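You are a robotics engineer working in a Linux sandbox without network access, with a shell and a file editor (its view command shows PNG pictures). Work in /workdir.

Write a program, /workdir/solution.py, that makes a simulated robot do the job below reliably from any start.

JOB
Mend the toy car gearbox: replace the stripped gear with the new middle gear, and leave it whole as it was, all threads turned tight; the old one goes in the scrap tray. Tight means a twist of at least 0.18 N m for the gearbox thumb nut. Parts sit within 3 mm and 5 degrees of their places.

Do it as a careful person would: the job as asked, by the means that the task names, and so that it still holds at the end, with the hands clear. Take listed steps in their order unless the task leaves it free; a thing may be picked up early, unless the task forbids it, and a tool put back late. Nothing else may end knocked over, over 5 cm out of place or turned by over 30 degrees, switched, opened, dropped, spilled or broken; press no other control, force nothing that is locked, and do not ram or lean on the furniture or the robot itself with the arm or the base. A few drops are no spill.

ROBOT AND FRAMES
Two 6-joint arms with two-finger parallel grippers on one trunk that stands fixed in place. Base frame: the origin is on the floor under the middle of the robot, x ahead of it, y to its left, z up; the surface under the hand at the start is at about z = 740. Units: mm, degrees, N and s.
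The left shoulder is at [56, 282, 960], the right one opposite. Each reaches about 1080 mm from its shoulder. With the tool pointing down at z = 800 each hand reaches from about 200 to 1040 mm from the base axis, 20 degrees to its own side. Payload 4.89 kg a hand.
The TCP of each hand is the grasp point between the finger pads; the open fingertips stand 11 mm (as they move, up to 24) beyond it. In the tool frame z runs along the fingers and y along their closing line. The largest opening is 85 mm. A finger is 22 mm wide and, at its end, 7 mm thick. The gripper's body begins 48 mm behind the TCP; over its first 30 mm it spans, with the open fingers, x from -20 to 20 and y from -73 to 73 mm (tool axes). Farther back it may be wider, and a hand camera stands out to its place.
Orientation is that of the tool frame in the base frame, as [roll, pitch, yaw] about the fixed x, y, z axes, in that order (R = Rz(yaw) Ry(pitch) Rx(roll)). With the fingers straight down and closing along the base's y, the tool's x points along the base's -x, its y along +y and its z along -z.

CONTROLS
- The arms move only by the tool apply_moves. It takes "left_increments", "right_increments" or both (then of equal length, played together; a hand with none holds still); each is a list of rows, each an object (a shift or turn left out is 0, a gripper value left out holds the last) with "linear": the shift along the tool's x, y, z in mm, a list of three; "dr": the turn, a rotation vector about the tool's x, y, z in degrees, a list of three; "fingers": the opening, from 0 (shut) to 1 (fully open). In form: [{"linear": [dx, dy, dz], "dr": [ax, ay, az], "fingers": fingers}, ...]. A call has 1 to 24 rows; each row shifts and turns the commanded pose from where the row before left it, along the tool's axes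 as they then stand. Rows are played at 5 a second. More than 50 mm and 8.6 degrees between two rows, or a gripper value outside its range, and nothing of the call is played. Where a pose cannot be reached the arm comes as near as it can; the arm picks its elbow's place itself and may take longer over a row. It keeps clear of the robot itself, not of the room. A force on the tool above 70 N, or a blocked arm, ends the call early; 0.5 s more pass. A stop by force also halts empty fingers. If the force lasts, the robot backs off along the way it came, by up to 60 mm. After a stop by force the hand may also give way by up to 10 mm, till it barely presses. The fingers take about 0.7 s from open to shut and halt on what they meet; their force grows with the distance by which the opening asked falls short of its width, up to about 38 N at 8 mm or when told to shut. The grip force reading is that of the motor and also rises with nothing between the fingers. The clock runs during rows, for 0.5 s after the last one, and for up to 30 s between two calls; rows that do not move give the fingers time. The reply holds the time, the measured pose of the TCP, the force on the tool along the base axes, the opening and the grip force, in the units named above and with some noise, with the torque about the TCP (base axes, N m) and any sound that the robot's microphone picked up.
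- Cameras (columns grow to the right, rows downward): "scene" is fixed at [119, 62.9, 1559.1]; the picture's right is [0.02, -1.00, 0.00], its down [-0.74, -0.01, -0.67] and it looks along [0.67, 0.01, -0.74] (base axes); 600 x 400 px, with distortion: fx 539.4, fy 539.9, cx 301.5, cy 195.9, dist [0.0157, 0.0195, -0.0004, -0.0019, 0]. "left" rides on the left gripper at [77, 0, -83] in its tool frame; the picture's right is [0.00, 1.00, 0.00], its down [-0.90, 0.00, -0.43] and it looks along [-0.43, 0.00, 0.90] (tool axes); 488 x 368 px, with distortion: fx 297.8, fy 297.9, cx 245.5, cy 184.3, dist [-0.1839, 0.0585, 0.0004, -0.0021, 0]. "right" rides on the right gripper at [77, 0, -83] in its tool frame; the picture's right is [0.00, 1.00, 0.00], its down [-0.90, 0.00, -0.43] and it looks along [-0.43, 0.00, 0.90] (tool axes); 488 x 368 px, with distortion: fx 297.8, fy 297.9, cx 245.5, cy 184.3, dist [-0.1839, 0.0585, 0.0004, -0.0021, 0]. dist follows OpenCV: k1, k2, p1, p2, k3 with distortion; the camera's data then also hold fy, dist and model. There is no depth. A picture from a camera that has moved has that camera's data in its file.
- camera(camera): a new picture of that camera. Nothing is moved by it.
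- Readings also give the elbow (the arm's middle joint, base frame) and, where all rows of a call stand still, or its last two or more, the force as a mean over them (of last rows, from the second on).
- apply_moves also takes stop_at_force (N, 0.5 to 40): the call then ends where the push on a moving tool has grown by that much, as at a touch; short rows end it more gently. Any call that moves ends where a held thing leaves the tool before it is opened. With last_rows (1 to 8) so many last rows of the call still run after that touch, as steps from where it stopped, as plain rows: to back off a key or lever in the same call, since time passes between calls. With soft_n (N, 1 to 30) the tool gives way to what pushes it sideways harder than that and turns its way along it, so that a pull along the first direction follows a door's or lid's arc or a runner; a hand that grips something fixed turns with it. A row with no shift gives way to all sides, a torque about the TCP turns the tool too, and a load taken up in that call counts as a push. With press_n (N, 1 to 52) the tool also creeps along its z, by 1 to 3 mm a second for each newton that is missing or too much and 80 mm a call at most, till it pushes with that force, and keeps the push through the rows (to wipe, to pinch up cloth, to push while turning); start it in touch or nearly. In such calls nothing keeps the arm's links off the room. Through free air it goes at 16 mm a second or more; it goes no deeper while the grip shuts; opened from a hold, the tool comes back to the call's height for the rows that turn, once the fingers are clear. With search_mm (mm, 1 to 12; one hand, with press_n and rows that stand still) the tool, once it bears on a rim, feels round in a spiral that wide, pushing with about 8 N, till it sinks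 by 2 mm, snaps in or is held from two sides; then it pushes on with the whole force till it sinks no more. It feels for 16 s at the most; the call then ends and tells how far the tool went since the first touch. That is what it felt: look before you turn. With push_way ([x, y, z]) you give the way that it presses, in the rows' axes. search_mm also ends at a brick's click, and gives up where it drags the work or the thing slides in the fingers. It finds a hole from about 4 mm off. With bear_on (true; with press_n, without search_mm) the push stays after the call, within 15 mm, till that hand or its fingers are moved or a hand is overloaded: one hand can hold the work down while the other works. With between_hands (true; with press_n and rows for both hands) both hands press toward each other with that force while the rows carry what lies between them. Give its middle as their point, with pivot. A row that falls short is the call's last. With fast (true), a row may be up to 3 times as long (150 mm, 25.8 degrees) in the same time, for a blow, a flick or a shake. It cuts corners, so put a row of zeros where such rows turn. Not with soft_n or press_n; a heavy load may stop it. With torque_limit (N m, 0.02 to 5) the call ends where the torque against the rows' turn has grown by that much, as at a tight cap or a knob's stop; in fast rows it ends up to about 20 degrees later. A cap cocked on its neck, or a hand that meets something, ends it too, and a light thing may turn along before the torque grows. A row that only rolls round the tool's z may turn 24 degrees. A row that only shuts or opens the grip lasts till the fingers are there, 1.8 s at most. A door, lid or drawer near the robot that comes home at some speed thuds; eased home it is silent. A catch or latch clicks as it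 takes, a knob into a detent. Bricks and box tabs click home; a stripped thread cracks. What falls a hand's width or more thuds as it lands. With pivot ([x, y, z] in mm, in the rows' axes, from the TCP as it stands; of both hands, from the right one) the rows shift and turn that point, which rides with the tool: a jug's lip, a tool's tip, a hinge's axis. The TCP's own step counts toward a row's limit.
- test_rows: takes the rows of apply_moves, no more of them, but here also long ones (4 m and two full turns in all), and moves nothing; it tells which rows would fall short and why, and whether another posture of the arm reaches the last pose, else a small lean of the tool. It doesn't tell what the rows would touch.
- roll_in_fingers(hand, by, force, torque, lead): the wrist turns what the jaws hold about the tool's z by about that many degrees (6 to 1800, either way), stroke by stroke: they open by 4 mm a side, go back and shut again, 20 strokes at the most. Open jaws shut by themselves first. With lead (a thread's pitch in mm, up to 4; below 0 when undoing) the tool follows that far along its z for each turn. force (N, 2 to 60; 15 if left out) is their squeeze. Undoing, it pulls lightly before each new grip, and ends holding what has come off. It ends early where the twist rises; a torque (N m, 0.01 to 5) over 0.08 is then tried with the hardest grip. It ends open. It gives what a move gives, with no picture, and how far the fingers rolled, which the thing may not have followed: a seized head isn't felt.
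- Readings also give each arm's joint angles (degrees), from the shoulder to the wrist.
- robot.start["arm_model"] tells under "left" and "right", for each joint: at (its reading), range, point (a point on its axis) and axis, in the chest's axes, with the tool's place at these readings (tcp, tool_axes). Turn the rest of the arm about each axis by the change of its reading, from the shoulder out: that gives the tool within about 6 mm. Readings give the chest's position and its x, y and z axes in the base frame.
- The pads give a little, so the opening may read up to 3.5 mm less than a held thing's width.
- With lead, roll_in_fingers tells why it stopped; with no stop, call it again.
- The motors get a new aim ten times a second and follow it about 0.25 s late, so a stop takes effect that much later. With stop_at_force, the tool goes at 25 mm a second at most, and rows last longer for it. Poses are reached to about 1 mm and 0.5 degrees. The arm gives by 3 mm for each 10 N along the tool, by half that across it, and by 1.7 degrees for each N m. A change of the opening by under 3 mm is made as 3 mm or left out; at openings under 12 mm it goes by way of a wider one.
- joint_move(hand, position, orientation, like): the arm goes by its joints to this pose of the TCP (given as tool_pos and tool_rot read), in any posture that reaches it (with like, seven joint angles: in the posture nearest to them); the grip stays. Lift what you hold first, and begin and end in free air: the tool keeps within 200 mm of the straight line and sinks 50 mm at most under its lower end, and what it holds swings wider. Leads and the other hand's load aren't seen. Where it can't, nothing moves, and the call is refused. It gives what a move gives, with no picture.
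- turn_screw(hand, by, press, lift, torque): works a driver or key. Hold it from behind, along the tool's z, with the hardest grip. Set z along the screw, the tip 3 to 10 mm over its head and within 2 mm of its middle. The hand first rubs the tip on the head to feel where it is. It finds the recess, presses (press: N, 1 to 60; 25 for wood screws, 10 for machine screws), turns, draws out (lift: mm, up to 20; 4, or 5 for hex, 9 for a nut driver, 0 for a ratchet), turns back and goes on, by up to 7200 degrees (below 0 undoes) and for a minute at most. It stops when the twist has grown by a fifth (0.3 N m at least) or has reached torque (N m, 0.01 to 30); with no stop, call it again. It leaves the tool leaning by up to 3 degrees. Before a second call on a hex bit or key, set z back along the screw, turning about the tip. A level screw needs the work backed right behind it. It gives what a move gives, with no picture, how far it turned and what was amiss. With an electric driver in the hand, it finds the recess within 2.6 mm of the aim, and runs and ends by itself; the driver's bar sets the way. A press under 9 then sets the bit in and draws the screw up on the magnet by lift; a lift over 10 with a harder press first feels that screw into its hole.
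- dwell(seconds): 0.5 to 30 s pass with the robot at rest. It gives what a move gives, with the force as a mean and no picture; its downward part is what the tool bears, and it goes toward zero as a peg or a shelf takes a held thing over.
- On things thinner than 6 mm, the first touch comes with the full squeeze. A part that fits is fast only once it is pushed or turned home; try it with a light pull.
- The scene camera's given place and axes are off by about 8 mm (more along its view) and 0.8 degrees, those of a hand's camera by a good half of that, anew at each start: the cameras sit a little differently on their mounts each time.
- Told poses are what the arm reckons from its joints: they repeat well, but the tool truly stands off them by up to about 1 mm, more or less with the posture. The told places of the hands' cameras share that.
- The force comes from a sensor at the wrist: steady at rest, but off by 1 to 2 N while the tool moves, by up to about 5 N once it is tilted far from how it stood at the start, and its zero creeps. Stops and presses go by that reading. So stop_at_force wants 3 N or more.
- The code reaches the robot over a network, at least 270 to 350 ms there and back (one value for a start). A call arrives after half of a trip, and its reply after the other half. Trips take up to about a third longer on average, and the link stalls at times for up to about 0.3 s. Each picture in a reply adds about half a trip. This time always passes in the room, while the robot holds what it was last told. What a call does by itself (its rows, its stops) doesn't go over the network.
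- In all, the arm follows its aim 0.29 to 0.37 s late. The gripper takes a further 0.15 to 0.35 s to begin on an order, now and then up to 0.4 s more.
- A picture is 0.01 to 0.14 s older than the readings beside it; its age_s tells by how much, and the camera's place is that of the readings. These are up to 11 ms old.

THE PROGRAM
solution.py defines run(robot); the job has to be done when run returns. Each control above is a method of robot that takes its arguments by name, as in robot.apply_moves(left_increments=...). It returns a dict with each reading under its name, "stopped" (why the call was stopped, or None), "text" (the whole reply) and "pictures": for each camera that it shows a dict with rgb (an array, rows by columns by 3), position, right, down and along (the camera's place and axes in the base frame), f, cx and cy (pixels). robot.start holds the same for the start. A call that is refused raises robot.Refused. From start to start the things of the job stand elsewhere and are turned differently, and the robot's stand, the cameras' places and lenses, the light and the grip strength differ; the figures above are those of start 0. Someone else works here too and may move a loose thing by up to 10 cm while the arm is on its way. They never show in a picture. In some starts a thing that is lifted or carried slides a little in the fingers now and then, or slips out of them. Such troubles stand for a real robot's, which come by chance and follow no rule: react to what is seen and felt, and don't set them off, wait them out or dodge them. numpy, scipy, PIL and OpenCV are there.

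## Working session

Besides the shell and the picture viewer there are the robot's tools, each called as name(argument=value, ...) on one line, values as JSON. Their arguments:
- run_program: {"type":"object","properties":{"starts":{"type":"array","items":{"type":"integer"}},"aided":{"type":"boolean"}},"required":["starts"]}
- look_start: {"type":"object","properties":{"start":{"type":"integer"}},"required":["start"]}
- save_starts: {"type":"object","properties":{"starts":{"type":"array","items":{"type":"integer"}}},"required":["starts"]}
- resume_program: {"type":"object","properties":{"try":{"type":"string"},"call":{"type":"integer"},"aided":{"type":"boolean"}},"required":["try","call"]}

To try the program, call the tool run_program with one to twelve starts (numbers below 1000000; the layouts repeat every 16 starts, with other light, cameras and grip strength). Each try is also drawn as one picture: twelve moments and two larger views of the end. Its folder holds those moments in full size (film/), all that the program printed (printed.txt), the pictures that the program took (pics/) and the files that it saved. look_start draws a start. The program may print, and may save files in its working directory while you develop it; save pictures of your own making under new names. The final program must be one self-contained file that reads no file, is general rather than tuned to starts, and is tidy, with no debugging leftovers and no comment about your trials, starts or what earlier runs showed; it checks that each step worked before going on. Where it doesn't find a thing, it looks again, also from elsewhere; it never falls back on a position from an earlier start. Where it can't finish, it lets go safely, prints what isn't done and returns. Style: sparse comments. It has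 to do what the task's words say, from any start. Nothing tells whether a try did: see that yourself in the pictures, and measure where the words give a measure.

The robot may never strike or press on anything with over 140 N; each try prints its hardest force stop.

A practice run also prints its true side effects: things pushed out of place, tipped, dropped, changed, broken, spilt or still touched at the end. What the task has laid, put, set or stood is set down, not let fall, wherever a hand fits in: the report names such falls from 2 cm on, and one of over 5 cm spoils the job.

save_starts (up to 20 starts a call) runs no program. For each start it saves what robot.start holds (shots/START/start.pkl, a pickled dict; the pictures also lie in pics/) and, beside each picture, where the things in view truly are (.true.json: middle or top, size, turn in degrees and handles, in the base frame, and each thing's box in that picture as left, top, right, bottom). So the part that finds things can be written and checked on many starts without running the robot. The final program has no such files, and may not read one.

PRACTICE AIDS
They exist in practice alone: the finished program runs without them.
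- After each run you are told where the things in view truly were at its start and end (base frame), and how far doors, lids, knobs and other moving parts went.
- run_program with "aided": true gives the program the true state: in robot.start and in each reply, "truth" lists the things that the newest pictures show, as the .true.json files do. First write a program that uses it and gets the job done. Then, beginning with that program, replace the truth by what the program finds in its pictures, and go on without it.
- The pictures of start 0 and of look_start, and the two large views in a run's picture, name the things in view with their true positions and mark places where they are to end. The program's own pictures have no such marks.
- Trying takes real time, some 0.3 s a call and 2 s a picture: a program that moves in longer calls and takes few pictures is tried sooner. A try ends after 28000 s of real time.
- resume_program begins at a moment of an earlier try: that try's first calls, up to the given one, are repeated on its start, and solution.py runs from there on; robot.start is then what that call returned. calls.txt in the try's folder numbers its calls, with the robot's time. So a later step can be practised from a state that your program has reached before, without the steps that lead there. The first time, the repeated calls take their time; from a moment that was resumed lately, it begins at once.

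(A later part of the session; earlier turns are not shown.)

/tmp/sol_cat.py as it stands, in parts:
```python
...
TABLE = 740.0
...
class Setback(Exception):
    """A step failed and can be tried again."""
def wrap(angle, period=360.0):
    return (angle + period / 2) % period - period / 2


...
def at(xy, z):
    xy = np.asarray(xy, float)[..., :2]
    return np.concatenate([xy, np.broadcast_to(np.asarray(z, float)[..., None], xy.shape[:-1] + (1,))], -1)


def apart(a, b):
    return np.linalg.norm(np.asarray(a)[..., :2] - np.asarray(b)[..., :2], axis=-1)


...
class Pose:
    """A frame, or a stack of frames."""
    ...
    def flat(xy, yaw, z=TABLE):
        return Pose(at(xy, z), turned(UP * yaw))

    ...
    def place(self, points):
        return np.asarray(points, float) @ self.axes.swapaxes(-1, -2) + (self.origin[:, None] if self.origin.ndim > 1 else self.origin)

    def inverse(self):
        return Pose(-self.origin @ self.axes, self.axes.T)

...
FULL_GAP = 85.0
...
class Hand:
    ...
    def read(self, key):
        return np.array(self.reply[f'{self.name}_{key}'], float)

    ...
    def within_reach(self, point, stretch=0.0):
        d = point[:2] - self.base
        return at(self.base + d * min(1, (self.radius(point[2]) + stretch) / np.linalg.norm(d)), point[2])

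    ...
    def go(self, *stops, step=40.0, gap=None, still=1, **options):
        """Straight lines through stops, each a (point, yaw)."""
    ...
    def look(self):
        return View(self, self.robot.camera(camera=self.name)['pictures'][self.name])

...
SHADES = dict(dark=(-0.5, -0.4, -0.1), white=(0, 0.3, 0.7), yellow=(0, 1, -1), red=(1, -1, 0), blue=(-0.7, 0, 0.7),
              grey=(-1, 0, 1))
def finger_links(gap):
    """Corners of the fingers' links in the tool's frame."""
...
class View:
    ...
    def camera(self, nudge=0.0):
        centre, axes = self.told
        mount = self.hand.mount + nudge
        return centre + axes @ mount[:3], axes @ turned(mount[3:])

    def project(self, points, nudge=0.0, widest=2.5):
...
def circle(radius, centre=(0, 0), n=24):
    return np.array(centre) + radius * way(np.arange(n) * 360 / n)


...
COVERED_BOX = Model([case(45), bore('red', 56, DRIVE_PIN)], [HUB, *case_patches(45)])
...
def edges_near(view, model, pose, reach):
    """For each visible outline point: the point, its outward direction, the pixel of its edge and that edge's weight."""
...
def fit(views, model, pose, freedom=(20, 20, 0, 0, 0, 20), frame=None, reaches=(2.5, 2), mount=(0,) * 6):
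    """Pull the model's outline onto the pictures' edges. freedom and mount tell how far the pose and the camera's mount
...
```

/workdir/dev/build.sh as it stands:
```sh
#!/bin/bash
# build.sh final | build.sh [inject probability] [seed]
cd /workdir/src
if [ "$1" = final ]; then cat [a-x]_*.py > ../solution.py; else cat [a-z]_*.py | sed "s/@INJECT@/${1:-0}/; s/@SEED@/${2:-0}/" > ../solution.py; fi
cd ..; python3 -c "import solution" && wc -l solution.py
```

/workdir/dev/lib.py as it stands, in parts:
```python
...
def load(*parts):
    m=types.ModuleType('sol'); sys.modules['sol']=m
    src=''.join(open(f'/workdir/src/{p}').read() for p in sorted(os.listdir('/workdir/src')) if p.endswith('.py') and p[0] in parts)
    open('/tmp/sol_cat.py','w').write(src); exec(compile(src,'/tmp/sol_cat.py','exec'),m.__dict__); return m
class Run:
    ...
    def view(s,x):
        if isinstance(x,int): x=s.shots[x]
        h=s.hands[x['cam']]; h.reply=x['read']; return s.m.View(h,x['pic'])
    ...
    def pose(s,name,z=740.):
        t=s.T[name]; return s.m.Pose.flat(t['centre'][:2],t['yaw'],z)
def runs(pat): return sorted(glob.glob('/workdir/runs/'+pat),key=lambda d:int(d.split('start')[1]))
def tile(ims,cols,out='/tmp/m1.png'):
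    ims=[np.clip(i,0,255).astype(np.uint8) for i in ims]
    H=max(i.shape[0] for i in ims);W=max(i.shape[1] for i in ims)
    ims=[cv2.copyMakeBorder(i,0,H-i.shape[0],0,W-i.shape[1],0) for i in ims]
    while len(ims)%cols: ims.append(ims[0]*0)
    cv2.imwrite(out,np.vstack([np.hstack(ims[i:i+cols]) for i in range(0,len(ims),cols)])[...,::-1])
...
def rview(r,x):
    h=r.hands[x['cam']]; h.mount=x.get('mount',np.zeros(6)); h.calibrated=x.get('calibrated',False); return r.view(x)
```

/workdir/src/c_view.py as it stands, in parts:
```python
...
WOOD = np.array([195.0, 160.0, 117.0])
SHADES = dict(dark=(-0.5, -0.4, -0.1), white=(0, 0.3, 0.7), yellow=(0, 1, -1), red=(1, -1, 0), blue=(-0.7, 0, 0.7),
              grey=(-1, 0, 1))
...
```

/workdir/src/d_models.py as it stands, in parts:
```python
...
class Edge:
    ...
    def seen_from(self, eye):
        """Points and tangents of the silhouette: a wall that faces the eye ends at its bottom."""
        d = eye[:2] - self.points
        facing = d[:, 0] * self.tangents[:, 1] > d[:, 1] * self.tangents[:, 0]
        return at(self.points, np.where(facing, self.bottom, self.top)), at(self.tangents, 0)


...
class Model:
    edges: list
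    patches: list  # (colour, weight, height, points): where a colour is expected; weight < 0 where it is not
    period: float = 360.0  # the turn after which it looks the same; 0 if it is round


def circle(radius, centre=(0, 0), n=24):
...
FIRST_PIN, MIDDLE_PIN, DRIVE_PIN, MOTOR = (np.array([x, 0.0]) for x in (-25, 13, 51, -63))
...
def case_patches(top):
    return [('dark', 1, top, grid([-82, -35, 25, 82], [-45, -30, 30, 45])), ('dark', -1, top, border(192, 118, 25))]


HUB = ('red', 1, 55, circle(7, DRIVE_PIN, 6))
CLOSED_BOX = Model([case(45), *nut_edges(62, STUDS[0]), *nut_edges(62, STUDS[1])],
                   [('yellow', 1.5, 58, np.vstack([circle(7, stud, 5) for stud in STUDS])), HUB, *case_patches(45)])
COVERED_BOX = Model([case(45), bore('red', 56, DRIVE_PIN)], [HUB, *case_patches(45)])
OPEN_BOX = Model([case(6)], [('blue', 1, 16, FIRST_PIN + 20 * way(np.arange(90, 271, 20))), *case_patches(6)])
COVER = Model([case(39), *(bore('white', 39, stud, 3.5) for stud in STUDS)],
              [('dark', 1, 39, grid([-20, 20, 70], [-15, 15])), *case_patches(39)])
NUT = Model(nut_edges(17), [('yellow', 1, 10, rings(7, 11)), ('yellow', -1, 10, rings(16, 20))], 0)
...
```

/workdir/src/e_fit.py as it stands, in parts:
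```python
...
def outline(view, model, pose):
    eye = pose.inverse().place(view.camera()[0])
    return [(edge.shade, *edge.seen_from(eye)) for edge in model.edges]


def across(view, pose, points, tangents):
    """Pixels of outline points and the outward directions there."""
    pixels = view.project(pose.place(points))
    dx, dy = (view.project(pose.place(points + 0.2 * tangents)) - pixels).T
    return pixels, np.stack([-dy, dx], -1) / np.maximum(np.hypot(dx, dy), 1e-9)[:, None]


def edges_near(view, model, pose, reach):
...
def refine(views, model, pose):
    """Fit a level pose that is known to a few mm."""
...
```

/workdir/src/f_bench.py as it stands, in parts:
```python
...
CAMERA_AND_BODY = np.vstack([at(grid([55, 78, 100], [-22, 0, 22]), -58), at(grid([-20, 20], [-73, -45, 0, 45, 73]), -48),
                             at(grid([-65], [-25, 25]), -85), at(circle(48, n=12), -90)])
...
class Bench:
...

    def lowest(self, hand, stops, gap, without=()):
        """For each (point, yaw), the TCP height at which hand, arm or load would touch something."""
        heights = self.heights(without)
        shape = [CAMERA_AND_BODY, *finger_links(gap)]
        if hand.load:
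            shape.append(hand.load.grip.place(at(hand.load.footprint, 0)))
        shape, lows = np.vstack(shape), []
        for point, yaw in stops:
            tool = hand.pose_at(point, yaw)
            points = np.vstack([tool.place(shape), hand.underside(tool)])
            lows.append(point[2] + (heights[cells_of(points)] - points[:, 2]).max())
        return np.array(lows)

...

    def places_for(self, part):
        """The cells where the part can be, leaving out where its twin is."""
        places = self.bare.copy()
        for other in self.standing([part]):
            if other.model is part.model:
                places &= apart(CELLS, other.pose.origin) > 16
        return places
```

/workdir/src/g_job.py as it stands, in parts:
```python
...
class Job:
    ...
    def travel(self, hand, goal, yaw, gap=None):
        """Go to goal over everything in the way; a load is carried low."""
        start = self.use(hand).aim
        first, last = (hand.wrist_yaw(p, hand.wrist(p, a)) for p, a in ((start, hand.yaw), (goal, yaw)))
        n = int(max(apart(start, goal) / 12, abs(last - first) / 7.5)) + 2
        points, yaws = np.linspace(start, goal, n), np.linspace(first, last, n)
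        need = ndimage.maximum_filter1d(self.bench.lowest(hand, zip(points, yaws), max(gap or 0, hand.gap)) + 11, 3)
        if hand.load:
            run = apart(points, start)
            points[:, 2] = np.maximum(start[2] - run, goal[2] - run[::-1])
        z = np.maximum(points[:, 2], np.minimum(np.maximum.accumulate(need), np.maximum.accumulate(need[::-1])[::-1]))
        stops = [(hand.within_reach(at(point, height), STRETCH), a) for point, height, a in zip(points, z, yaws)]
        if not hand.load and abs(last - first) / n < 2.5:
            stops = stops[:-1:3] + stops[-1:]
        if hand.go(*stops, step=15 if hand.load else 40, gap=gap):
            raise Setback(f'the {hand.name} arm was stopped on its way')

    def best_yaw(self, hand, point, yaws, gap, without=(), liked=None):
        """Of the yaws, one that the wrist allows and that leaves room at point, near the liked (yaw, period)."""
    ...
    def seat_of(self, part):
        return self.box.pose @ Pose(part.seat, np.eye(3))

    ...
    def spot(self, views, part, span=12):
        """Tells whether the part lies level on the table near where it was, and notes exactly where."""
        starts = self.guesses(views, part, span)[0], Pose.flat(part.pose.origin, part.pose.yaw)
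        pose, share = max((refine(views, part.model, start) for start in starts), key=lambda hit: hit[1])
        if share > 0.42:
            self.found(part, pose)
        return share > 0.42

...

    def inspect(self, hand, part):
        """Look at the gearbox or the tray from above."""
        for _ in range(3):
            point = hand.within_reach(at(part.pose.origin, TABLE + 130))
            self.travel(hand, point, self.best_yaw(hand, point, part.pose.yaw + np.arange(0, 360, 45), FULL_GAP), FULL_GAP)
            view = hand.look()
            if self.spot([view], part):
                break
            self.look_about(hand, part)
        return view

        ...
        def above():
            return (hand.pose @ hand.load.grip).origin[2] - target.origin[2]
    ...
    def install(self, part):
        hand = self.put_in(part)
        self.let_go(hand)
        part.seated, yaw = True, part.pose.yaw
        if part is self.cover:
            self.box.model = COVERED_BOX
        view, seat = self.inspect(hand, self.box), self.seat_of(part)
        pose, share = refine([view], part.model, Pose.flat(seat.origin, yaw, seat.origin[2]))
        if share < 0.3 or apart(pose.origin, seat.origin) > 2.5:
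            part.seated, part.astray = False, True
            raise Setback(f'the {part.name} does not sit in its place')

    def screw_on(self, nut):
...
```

View /tmp/m1.png

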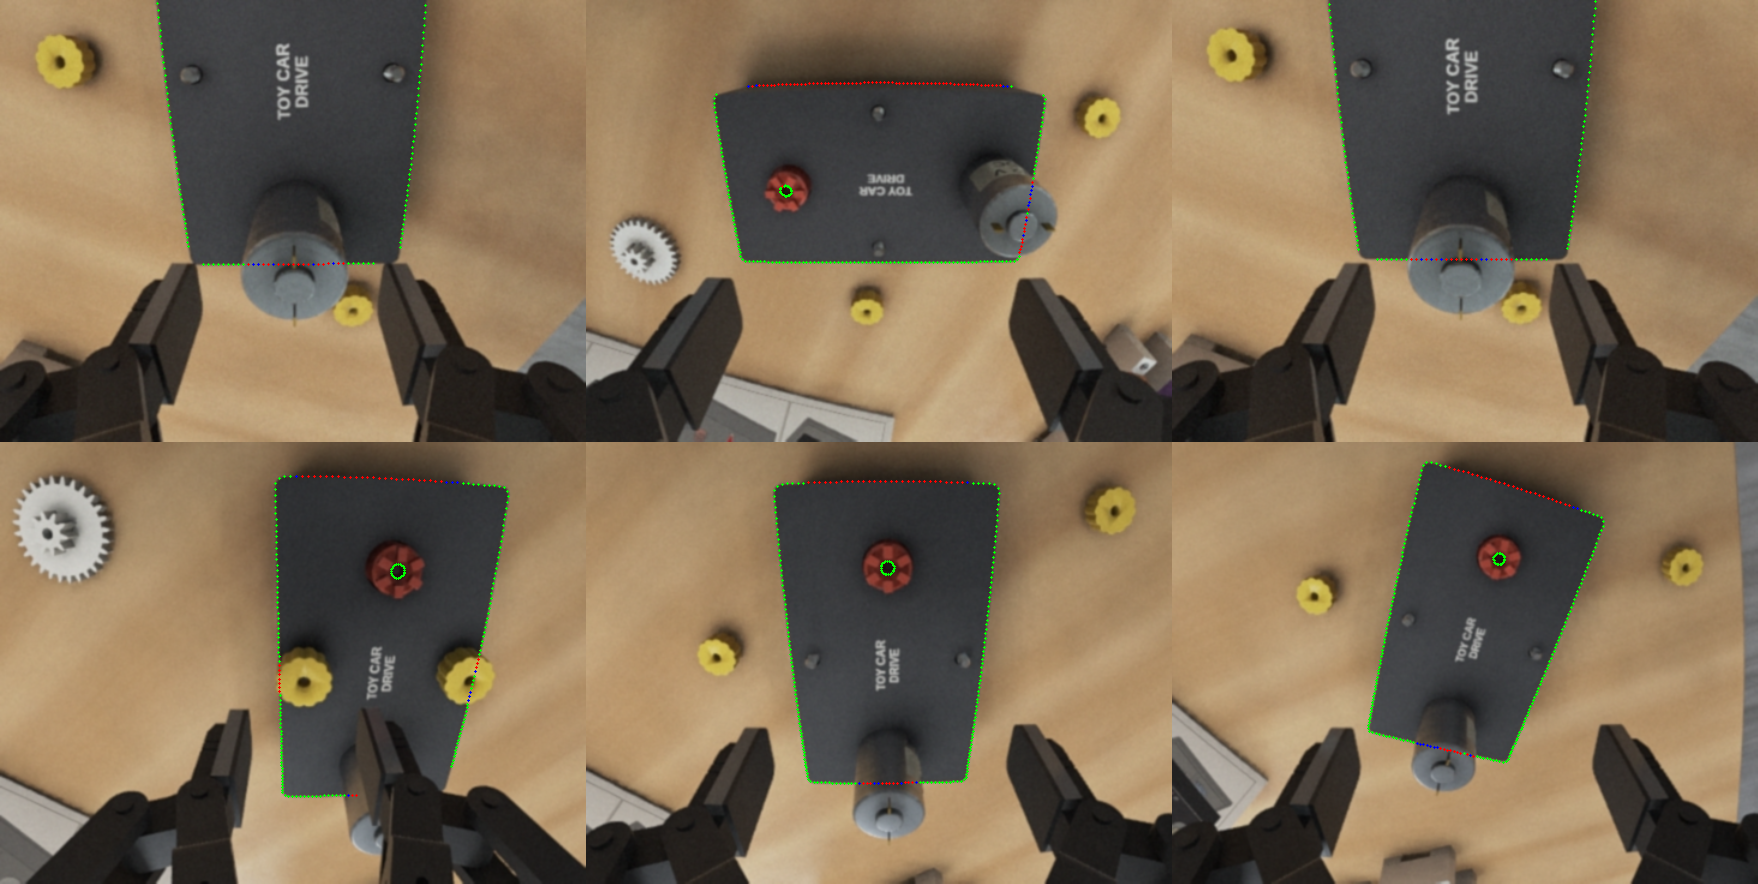

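```bash
cd /workdir && python3 - <<'E'
import re
p='src/e_fit.py'; s=open(p).read()
s=s.replace('''    eye = pose.inverse().place(view.camera()[0])
    return [(edge.shade, *edge.seen_from(eye)) for edge in model.edges]
''','''    eye = pose.inverse().place(view.camera()[0])
    found = []
    for edge in model.edges:
        points, tangents = edge.seen_from(eye)
        shown = np.ones(len(points), bool)
        for height in model.motor:
            sight = points + (eye - points) * ((height - points[:, 2:]) / (eye[2] - points[:, 2:]))
            shown &= apart(sight, MOTOR) > 21
        found.append((edge.shade, points[shown], tangents[shown]))
    return found
''')
open(p,'w').write(s)
p='src/d_models.py'; s=open(p).read()
s=s.replace('''    period: float = 360.0  # the turn after which it looks the same; 0 if it is round
''','''    period: float = 360.0  # the turn after which it looks the same; 0 if it is round
    motor: tuple = ()  # heights at which the motor hides what is behind it
''')
s=s.replace("HUB, *case_patches(45)])\nCOVERED","HUB, *case_patches(45)],\n                   motor=(55, 70, 85, 99))\nCOVERED")
s=s.replace("[HUB, *case_patches(45)])\nOPEN","[HUB, *case_patches(45)], motor=CLOSED_BOX.motor)\nOPEN")
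s=s.replace("*case_patches(39)])","*case_patches(39)], motor=(49, 64, 79, 93))")
open(p,'w').write(s)
E
cat > /tmp/v3.py <<'E'
import sys; sys.path.insert(0,'/workdir/dev')
from lib import *
m=load(*'abcdef')
R=[Run(m,d) for d in runs('021_*')+runs('020_*')[:8]]
for mix in ((-0.5,-0.4,-0.1),(-0.8,-0.3,0.4),(-1,-0.3,0.7),(-1.2,-0.2,1.0)):
    m.SHADES['dark']=mix; res={}
    for r in R:
      for x in r.shots[:70]:
        if x['cam']=='scene' or not x.get('calibrated') or x.get('held'): continue
        T={t['name']:t for t in x['truth']}
        if 'gearbox base' not in T: continue
        b,c=T['gearbox base'],T.get('gearbox cover')
        v=rview(r,x); jobs=[]
        on=c and abs(c['centre'][2]-793)<=1 and m.apart(b['centre'],c['centre'])<3
        if m.apart(v.tool.origin,b['centre'])<75: jobs.append(('COVERED_BOX' if on else 'OPEN_BOX',b))
        if c and not on and abs(c['centre'][2]-787)<=1 and m.apart(v.tool.origin,c['centre'])<75: jobs.append(('COVER',c))
        for name,t in jobs:
            p=m.Pose.flat(np.array(t['centre'][:2])+[2,-2],t['yaw']+1)
            q,s=m.refine([v],getattr(m,name),p)
            e=(q.origin[:2]-t['centre'][:2])
            res.setdefault(name,[]).append((s,*e,m.wrap(q.yaw-t['yaw']),id(r)))
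    for k,a in res.items():
        a=np.array(a); e=a[:,1:4].copy()
        for i in set(a[:,4]): e[a[:,4]==i,:2]-=np.median(e[a[:,4]==i,:2],0)
        print(mix,k,len(a),'share',np.round(np.percentile(a[:,0],[0,5,25,50]),2),'scatter',np.round(e.std(0),2),np.round(abs(e).max(0),1))
E
python3 /tmp/v3.py
```

```text
(-0.5, -0.4, -0.1) COVERED_BOX 138 share [0.11 0.35 0.47 0.81] scatter [0.52 0.51 0.39] [3.  3.2 1.1]
(-0.5, -0.4, -0.1) OPEN_BOX 57 share [0.88 0.92 0.93 0.94] scatter [0.26 0.3  0.35] [1.1 0.9 0.8]
(-0.5, -0.4, -0.1) COVER 21 share [0.71 0.74 0.82 0.96] scatter [0.21 0.26 0.43] [0.6 0.8 1. ]
(-0.8, -0.3, 0.4) COVERED_BOX 138 share [0.2  0.4  0.49 0.83] scatter [0.46 0.42 0.38] [1.4 1.2 1.1]
(-0.8, -0.3, 0.4) OPEN_BOX 57 share [0.91 0.92 0.93 0.94] scatter [0.27 0.31 0.35] [1.1 0.9 0.8]
(-0.8, -0.3, 0.4) COVER 21 share [0.73 0.79 0.83 0.96] scatter [0.21 0.26 0.43] [0.6 0.8 1. ]
(-1, -0.3, 0.7) COVERED_BOX 138 share [0.25 0.43 0.55 0.87] scatter [0.46 0.42 0.38] [1.4 1.3 1.1]
(-1, -0.3, 0.7) OPEN_BOX 57 share [0.92 0.92 0.93 0.94] scatter [0.27 0.31 0.35] [1.1 0.9 0.8]
(-1, -0.3, 0.7) COVER 21 share [0.76 0.79 0.84 0.96] scatter [0.21 0.26 0.44] [0.6 0.8 1. ]
(-1.2, -0.2, 1.0) COVERED_BOX 138 share [0.33 0.46 0.63 0.87] scatter [0.47 0.42 0.39] [1.4 1.3 1.2]
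(-1.2, -0.2, 1.0) OPEN_BOX 57 share [0.92 0.92 0.93 0.94] scatter [0.27 0.32 0.35] [1.1 0.9 0.8]
(-1.2, -0.2, 1.0) COVER 21 share [0.79 0.8  0.84 0.97] scatter [0.21 0.26 0.44] [0.6 0.8 1. ]
```

```bash
cd /workdir && cat > /tmp/v4.py <<'E'
import sys; sys.path.insert(0,'/workdir/dev')
from lib import *
m=load(*'abcdef')
R=[Run(m,d) for d in runs('021_*')+runs('020_*')[:8]]
for mix in ((-2,0.2,1.6),(-1.5,0,1.3)):
    m.SHADES['dark']=mix; res=[]; 
    for r in R:
      for x in r.shots[:70]:
        if x['cam']=='scene' or not x.get('calibrated') or x.get('held'): continue
        T={t['name']:t for t in x['truth']}
        if 'gearbox base' not in T: continue
        b,c=T['gearbox base'],T.get('gearbox cover')
        on=c and abs(c['centre'][2]-793)<=1 and m.apart(b['centre'],c['centre'])<3
        v=rview(r,x)
        if not on or m.apart(v.tool.origin,b['centre'])>75: continue
        p=m.Pose.flat(np.array(b['centre'][:2])+[2,-2],b['yaw']+1)
        q,s=m.refine([v],m.COVERED_BOX,p)
        res.append((s,r,x,q,q.origin[:2]-b['centre'][:2]))
    e=np.array([a[4] for a in res]); ids=np.array([id(a[1]) for a in res])
    for i in set(ids): e[ids==i]-=np.median(e[ids==i],0)
    print(mix,np.round(np.percentile([a[0] for a in res],[0,5,25,50]),2),e.std(0).round(2),abs(e).max(0).round(1))
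ims=[]; seen=set()
for s,r,x,q,e in sorted(res,key=lambda a:a[0]):
    if id(r) in seen or len(ims)==6: continue
    seen.add(id(r)); v=rview(r,x); print(round(s,2),x['n'],x['tag'])
    o=cv2.resize(np.clip(v.rgb*0.9,0,255),None,fx=1.0,fy=1.0)
    pts,out,pix,st=m.edges_near(v,m.COVERED_BOX,q,2)
    miss=((v.project(q.place(pts))-pix)*out).sum(1)
    for P,mm,ss in zip(v.project(q.place(pts)),miss,st):
        cv2.circle(o,tuple(int(round(a)) for a in P),1,(0,255,0) if abs(mm)<1.1 and ss>0.5 else (255,0,0) if ss>0.5 else (0,0,255),-1)
    ims.append(o)
tile(ims,3)
E
python3 /tmp/v4.py
```

```text
(-2, 0.2, 1.6) [0.33 0.55 0.85 0.92] [0.5  0.72] [1.5 5.2]
(-1.5, 0, 1.3) [0.45 0.49 0.76 0.9 ] [0.47 0.42] [1.4 1.3]
0.45 294 look_about left gearbox
0.46 244 inspect right gearbox
0.47 296 inspect right gearbox
0.47 266 inspect right gearbox
0.64 297 inspect left gearbox
0.7 364 inspect right gearbox
```

View /tmp/m1.png

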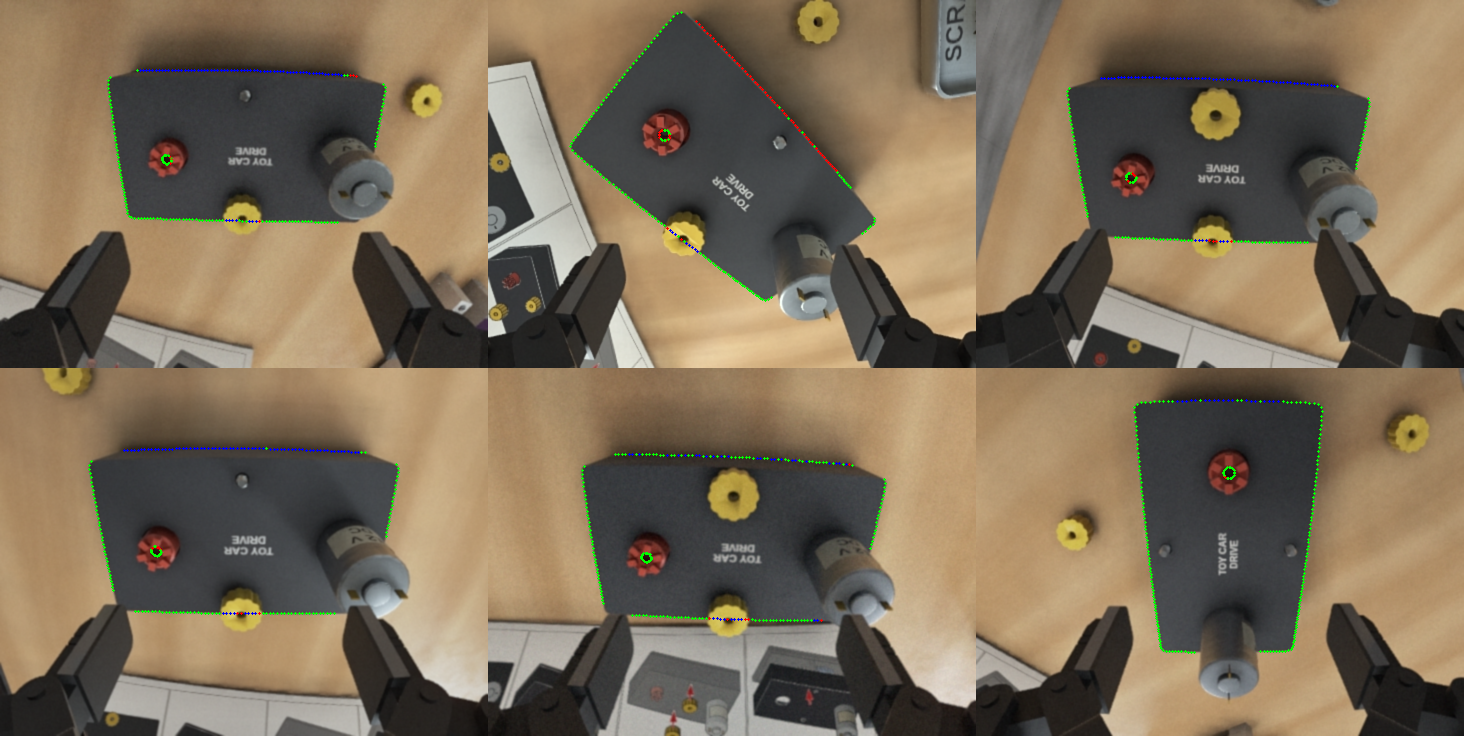

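```bash
cd /workdir && sed -i 's/dark=(-0.5, -0.4, -0.1)/dark=(-1.5, 0, 1.3)/' src/c_view.py && cat > /tmp/v5.py <<'E'
import sys; sys.path.insert(0,'/workdir/dev')
from lib import *
m=load(*'abcdef')
R=[Run(m,d) for d in runs('021_*')+runs('020_*')]
res=[]
for r in R:
      for x in r.shots[:70]:
        if x['cam']=='scene' or not x.get('calibrated') or x.get('held') or not x['tag'].startswith('inspect'): continue
        T={t['name']:t for t in x['truth']}
        if 'gearbox base' not in T: continue
        b,c=T['gearbox base'],T.get('gearbox cover')
        on=c and abs(c['centre'][2]-793)<=1 and m.apart(b['centre'],c['centre'])<3
        v=rview(r,x)
        if not on or m.apart(v.tool.origin,b['centre'])>75: continue
        p=m.Pose.flat(np.array(b['centre'][:2])+[2,-2],b['yaw']+1)
        q,s=m.fit([v],m.COVERED_BOX,p,(20,20,10,10,10,20),reaches=(8,5,3,2))
        res.append((m.wrap(v.tool.yaw-b['yaw']),s,q.place([0,0,45])[2]-785,q.tilt))
res=np.array(res)
for a in range(-180,180,45):
    k=abs(m.wrap(res[:,0]-a))<22
    if k.any(): print(a,k.sum(),'share',res[k,1].min().round(2),'dz',res[k,2].min().round(1),res[k,2].max().round(1),'tilt',res[k,3].max().round(1))
E
python3 /tmp/v5.py
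```

```text
-90 5 share 0.29 dz -3.1 0.3 tilt 6.9
-45 9 share 0.76 dz -1.9 0.8 tilt 0.7
0 33 share 0.72 dz -0.3 0.3 tilt 0.7
45 6 share 0.87 dz -0.6 0.6 tilt 0.9
90 1 share 0.85 dz -0.6 -0.6 tilt 0.9
135 2 share 0.85 dz -1.0 -0.1 tilt 0.6
```

```bash
cd /workdir && python3 - <<'E'
p='src/f_bench.py'; s=open(p).read()
s=s.replace('''    def lowest(self, hand, stops, gap, without=()):
        """For each (point, yaw), the TCP height at which hand, arm or load would touch something."""
        heights = self.heights(without)
        shape = [CAMERA_AND_BODY, *finger_links(gap)]
''','''    def lowest(self, hand, stops, gaps, without=()):
        """For each (point, yaw), the TCP height at which hand, arm or load would touch something."""
        heights = self.heights(without)
        shape = [CAMERA_AND_BODY, *(link for gap in np.atleast_1d(gaps) for link in finger_links(gap))]
''')
s=s.replace("CELL\n\n\n    def places_for","CELL\n\n    def places_for")
open(p,'w').write(s)
p='src/g_job.py'; s=open(p).read()
s=s.replace('''        need = ndimage.maximum_filter1d(self.bench.lowest(hand, zip(points, yaws), max(gap or 0, hand.gap)) + 11, 3)
''','''        stride = 1 if hand.load or abs(last - first) / n > 2.5 else 3
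        gaps = hand.gap if hand.load else np.linspace(0, max(gap or 0, hand.gap), 4)
        need = ndimage.maximum_filter1d(self.bench.lowest(hand, zip(points, yaws), gaps) + 11, 2 * stride + 1)
''')
s=s.replace('''        if not hand.load and abs(last - first) / n < 2.5:
            stops = stops[:-1:3] + stops[-1:]
        if hand.go(*stops, step=15''','''        if hand.go(*stops[:-1:stride], stops[-1], step=15''')
s=s.replace("share > 0.42","share > 0.36")
s=s.replace('''    def inspect(self, hand, part):
        """Look at the gearbox or the tray from above."""
        for _ in range(3):
            point = hand.within_reach(at(part.pose.origin, TABLE + 130))
            self.travel(hand, point, self.best_yaw(hand, point, part.pose.yaw + np.arange(0, 360, 45), FULL_GAP), FULL_GAP)
            view = hand.look()
''','''    def look_down(self, hand, part):
        point, yaw = hand.within_reach(at(part.pose.origin, TABLE + 135)), part.pose.yaw
        self.travel(hand, point, self.best_yaw(hand, point, yaw + np.arange(0, 360, 45), FULL_GAP, liked=(yaw, part.model.period)), FULL_GAP)
        return hand.look()

    def inspect(self, hand, part):
        """Find the gearbox or the tray again."""
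        for _ in range(3):
            view = self.look_down(hand, part)
''')
s=s.replace('''        part.seated, yaw = True, part.pose.yaw
        if part is self.cover:
            self.box.model = COVERED_BOX
        view, seat = self.inspect(hand, self.box), self.seat_of(part)
        pose, share = refine([view], part.model, Pose.flat(seat.origin, yaw, seat.origin[2]))
        if share < 0.3 or apart(pose.origin, seat.origin) > 2.5:
            part.seated, part.astray = False, True
            raise Setback(f'the {part.name} does not sit in its place')
''','''        yaw, part.pose = part.pose.yaw, self.seat_of(part)
        if part is self.cover:
            seat = self.box.pose
            pose, share = fit([self.look_down(hand, self.box)], COVERED_BOX, seat, (20, 20, 10, 10, 10, 20), reaches=(8, 5, 3, 2))
        else:
            view, seat = self.inspect(hand, self.box), self.seat_of(part)
            pose, share = refine([view], part.model, Pose.flat(seat.origin, yaw, seat.origin[2]))
        if share < 0.36 or apart(pose.origin, seat.origin) > 4 or abs(pose.origin - seat.origin)[2] > 2.5 or pose.tilt > 2.5:
            part.astray = True
            raise Setback(f'the {part.name} does not sit in its place')
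        part.seated = True
        if part is self.cover:
            self.box.model = COVERED_BOX
''')
open(p,'w').write(s)
E
dev/build.sh 0 0
```

```text
1393 solution.py
```

run_program(starts=[2,14,15,3], aided=true)

```text
start 2: the program ran to its end; ended at 878 s after 318 calls; force stops 0; side effects: none; picture: runs/022_start2/film.png
truly, at the start (base frame, mm): gearbox base middle [671.0, 39.0, 766.0], turned -177.0 degrees; middle gear middle [748.0, -174.0, 750.0], turned 84.0 degrees; drive gear middle [621.0, 36.0, 782.0], turned -177.0 degrees; gearbox cover middle [671.0, 39.0, 793.0], turned -177.0 degrees; gearbox thumb nut middle [668.0, 79.0, 793.0], turned -177.0 degrees; gearbox thumb nut middle [673.0, -1.0, 793.0], turned -177.0 degrees; scrap tray inside top [424.0, -99.0, 744.0], turned -135.0 degrees; gearbox leaflet middle [876.0, -321.0, 873.0], turned -145.0 degrees; circuit breaker middle [916.0, 110.0, 777.0], turned -135.0 degrees; circuit breaker middle [946.0, 150.0, 777.0], turned -135.0 degrees; scrap tray middle [424.0, -99.0, 751.0], turned -135.0 degrees
truly, at the end (base frame, mm): gearbox base middle [675.0, 39.0, 766.0], turned -175.0 degrees; drive gear middle [625.0, 36.0, 782.0], turned -98.0 degrees; gearbox cover middle [675.0, 40.0, 793.0], turned -175.0 degrees; gearbox thumb nut middle [671.0, 79.0, 793.0], turned -69.0 degrees; gearbox thumb nut middle [678.0, 0.0, 793.0], turned -64.0 degrees; stripped gear middle [425.0, -99.0, 754.0], turned 162.0 degrees; scrap tray inside top [424.0, -99.0, 744.0], turned -135.0 degrees

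start 14: the program ran to its end; ended at 804 s after 302 calls; force stops 0; side effects: none; picture: runs/022_start14/film.png
truly, at the start (base frame, mm): gearbox base middle [659.0, 46.0, 766.0], turned -114.0 degrees; middle gear middle [656.0, -156.0, 750.0], turned 59.0 degrees; drive gear middle [638.0, -1.0, 782.0], turned -114.0 degrees; gearbox cover middle [659.0, 46.0, 793.0], turned -114.0 degrees; gearbox thumb nut middle [623.0, 61.0, 793.0], turned -114.0 degrees; gearbox thumb nut middle [695.0, 28.0, 793.0], turned -114.0 degrees; scrap tray inside top [424.0, -28.0, 744.0], turned -135.0 degrees; scrap tray middle [424.0, -28.0, 751.0], turned -135.0 degrees; gearbox leaflet middle [853.0, -258.0, 873.0], turned -131.0 degrees
truly, at the end (base frame, mm): gearbox base middle [661.0, 53.0, 766.0], turned -115.0 degrees; drive gear middle [639.0, 7.0, 782.0], turned -142.0 degrees; gearbox cover middle [660.0, 53.0, 793.0], turned -115.0 degrees; gearbox thumb nut middle [624.0, 69.0, 793.0], turned 1.0 degrees; gearbox thumb nut middle [696.0, 35.0, 793.0], turned -14.0 degrees; stripped gear middle [423.0, -28.0, 754.0], turned -123.0 degrees; scrap tray inside top [424.0, -28.0, 744.0], turned -135.0 degrees

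start 15: the program ran to its end; ended at 781 s after 291 calls; force stops 0; side effects: none; picture: runs/022_start15/film.png
truly, at the start (base frame, mm): gearbox base middle [567.0, -25.0, 766.0], turned -174.0 degrees; middle gear middle [517.0, -207.0, 750.0], turned -9.0 degrees; drive gear middle [517.0, -30.0, 782.0], turned -174.0 degrees; gearbox cover middle [567.0, -25.0, 793.0], turned -174.0 degrees; gearbox thumb nut middle [562.0, 15.0, 793.0], turned -174.0 degrees; gearbox thumb nut middle [571.0, -64.0, 793.0], turned -174.0 degrees; scrap tray inside top [354.0, -170.0, 744.0], turned -135.0 degrees; gearbox leaflet middle [794.0, -368.0, 873.0], turned -117.0 degrees; scrap tray middle [354.0, -170.0, 751.0], turned -135.0 degrees; circuit breaker middle [845.0, 39.0, 777.0], turned -135.0 degrees
truly, at the end (base frame, mm): gearbox base middle [573.0, -26.0, 766.0], turned -172.0 degrees; middle gear middle [560.0, -28.0, 768.0], turned 9.0 degrees; drive gear middle [522.0, -33.0, 782.0], turned -172.0 degrees; gearbox cover middle [573.0, -26.0, 793.0], turned -172.0 degrees; gearbox thumb nut middle [566.0, 13.0, 793.0], turned -25.0 degrees; gearbox thumb nut middle [577.0, -66.0, 793.0], turned -57.0 degrees; stripped gear middle [354.0, -171.0, 754.0], turned -177.0 degrees; scrap tray inside top [354.0, -170.0, 744.0], turned -135.0 degrees

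start 3: the program ran to its end; ended at 838 s after 318 calls; force stops 0; side effects: none; picture: runs/022_start3/film.png
truly, at the start (base frame, mm): gearbox base middle [736.0, 18.0, 766.0], turned 44.0 degrees; middle gear middle [807.0, -141.0, 750.0], turned -28.0 degrees; drive gear middle [773.0, 54.0, 782.0], turned 44.0 degrees; gearbox cover middle [736.0, 18.0, 793.0], turned 44.0 degrees; gearbox thumb nut middle [765.0, -10.0, 793.0], turned 44.0 degrees; gearbox thumb nut middle [709.0, 48.0, 793.0], turned 44.0 degrees; scrap tray inside top [930.0, 120.0, 744.0], turned 90.0 degrees; earth leakage switch middle [610.0, -420.0, 777.0], turned 90.0 degrees; scrap tray middle [930.0, 120.0, 751.0], turned 90.0 degrees; circuit breaker middle [730.0, -375.0, 777.0], turned 90.0 degrees; gearbox leaflet middle [461.0, -48.0, 873.0], turned 97.0 degrees; circuit breaker middle [737.0, -425.0, 777.0], turned 90.0 degrees; blank module middle [612.0, -490.0, 773.0], turned 90.0 degrees; circuit breaker middle [732.0, -475.0, 777.0], turned 90.0 degrees; main switch middle [615.0, -560.0, 777.0], turned 90.0 degrees
truly, at the end (base frame, mm): gearbox base middle [733.0, 18.0, 766.0], turned 49.0 degrees; first gear middle [717.0, 0.0, 758.0], turned 49.0 degrees; middle gear middle [807.0, -141.0, 750.0], turned -28.0 degrees; drive gear middle [708.0, 163.0, 754.0], turned 48.0 degrees; gearbox cover middle [724.0, -245.0, 786.0], turned -12.0 degrees; gearbox thumb nut middle [819.0, 132.0, 748.0], turned -146.0 degrees; gearbox thumb nut middle [668.0, 92.0, 748.0], turned 168.0 degrees; stripped gear middle [843.0, -37.0, 750.0], turned 62.0 degrees; scrap tray inside top [930.0, 120.0, 744.0], turned 90.0 degrees; fuse box leaflet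 middle [411.0, -795.0, 873.0], turned 90.0 degrees; blank module middle [612.0, -490.0, 773.0], turned 90.0 degrees; main switch middle [615.0, -560.0, 777.0], turned 90.0 degrees; earth leakage switch middle [610.0, -420.0, 777.0], turned 90.0 degrees
the left arm was stopped on its way; trying again
the stripped gear does not lie level; trying again
the right arm was stopped on its way; trying again
the stripped gear does not lie level; trying again
the stripped gear does not lie level; trying again
the stripped gear does not lie level; trying again
the left arm was stopped on its way; trying again
the stripped gear does not lie level; trying again
the fingers did not get hold of the stripped gear; trying again
Stopped: too many setbacks. Not done: put the stripped gear in the scrap tray; fit the new gear; fit the drive gear; fit the cover; screw the thumb nut tight; screw the thumb nut tight.
```

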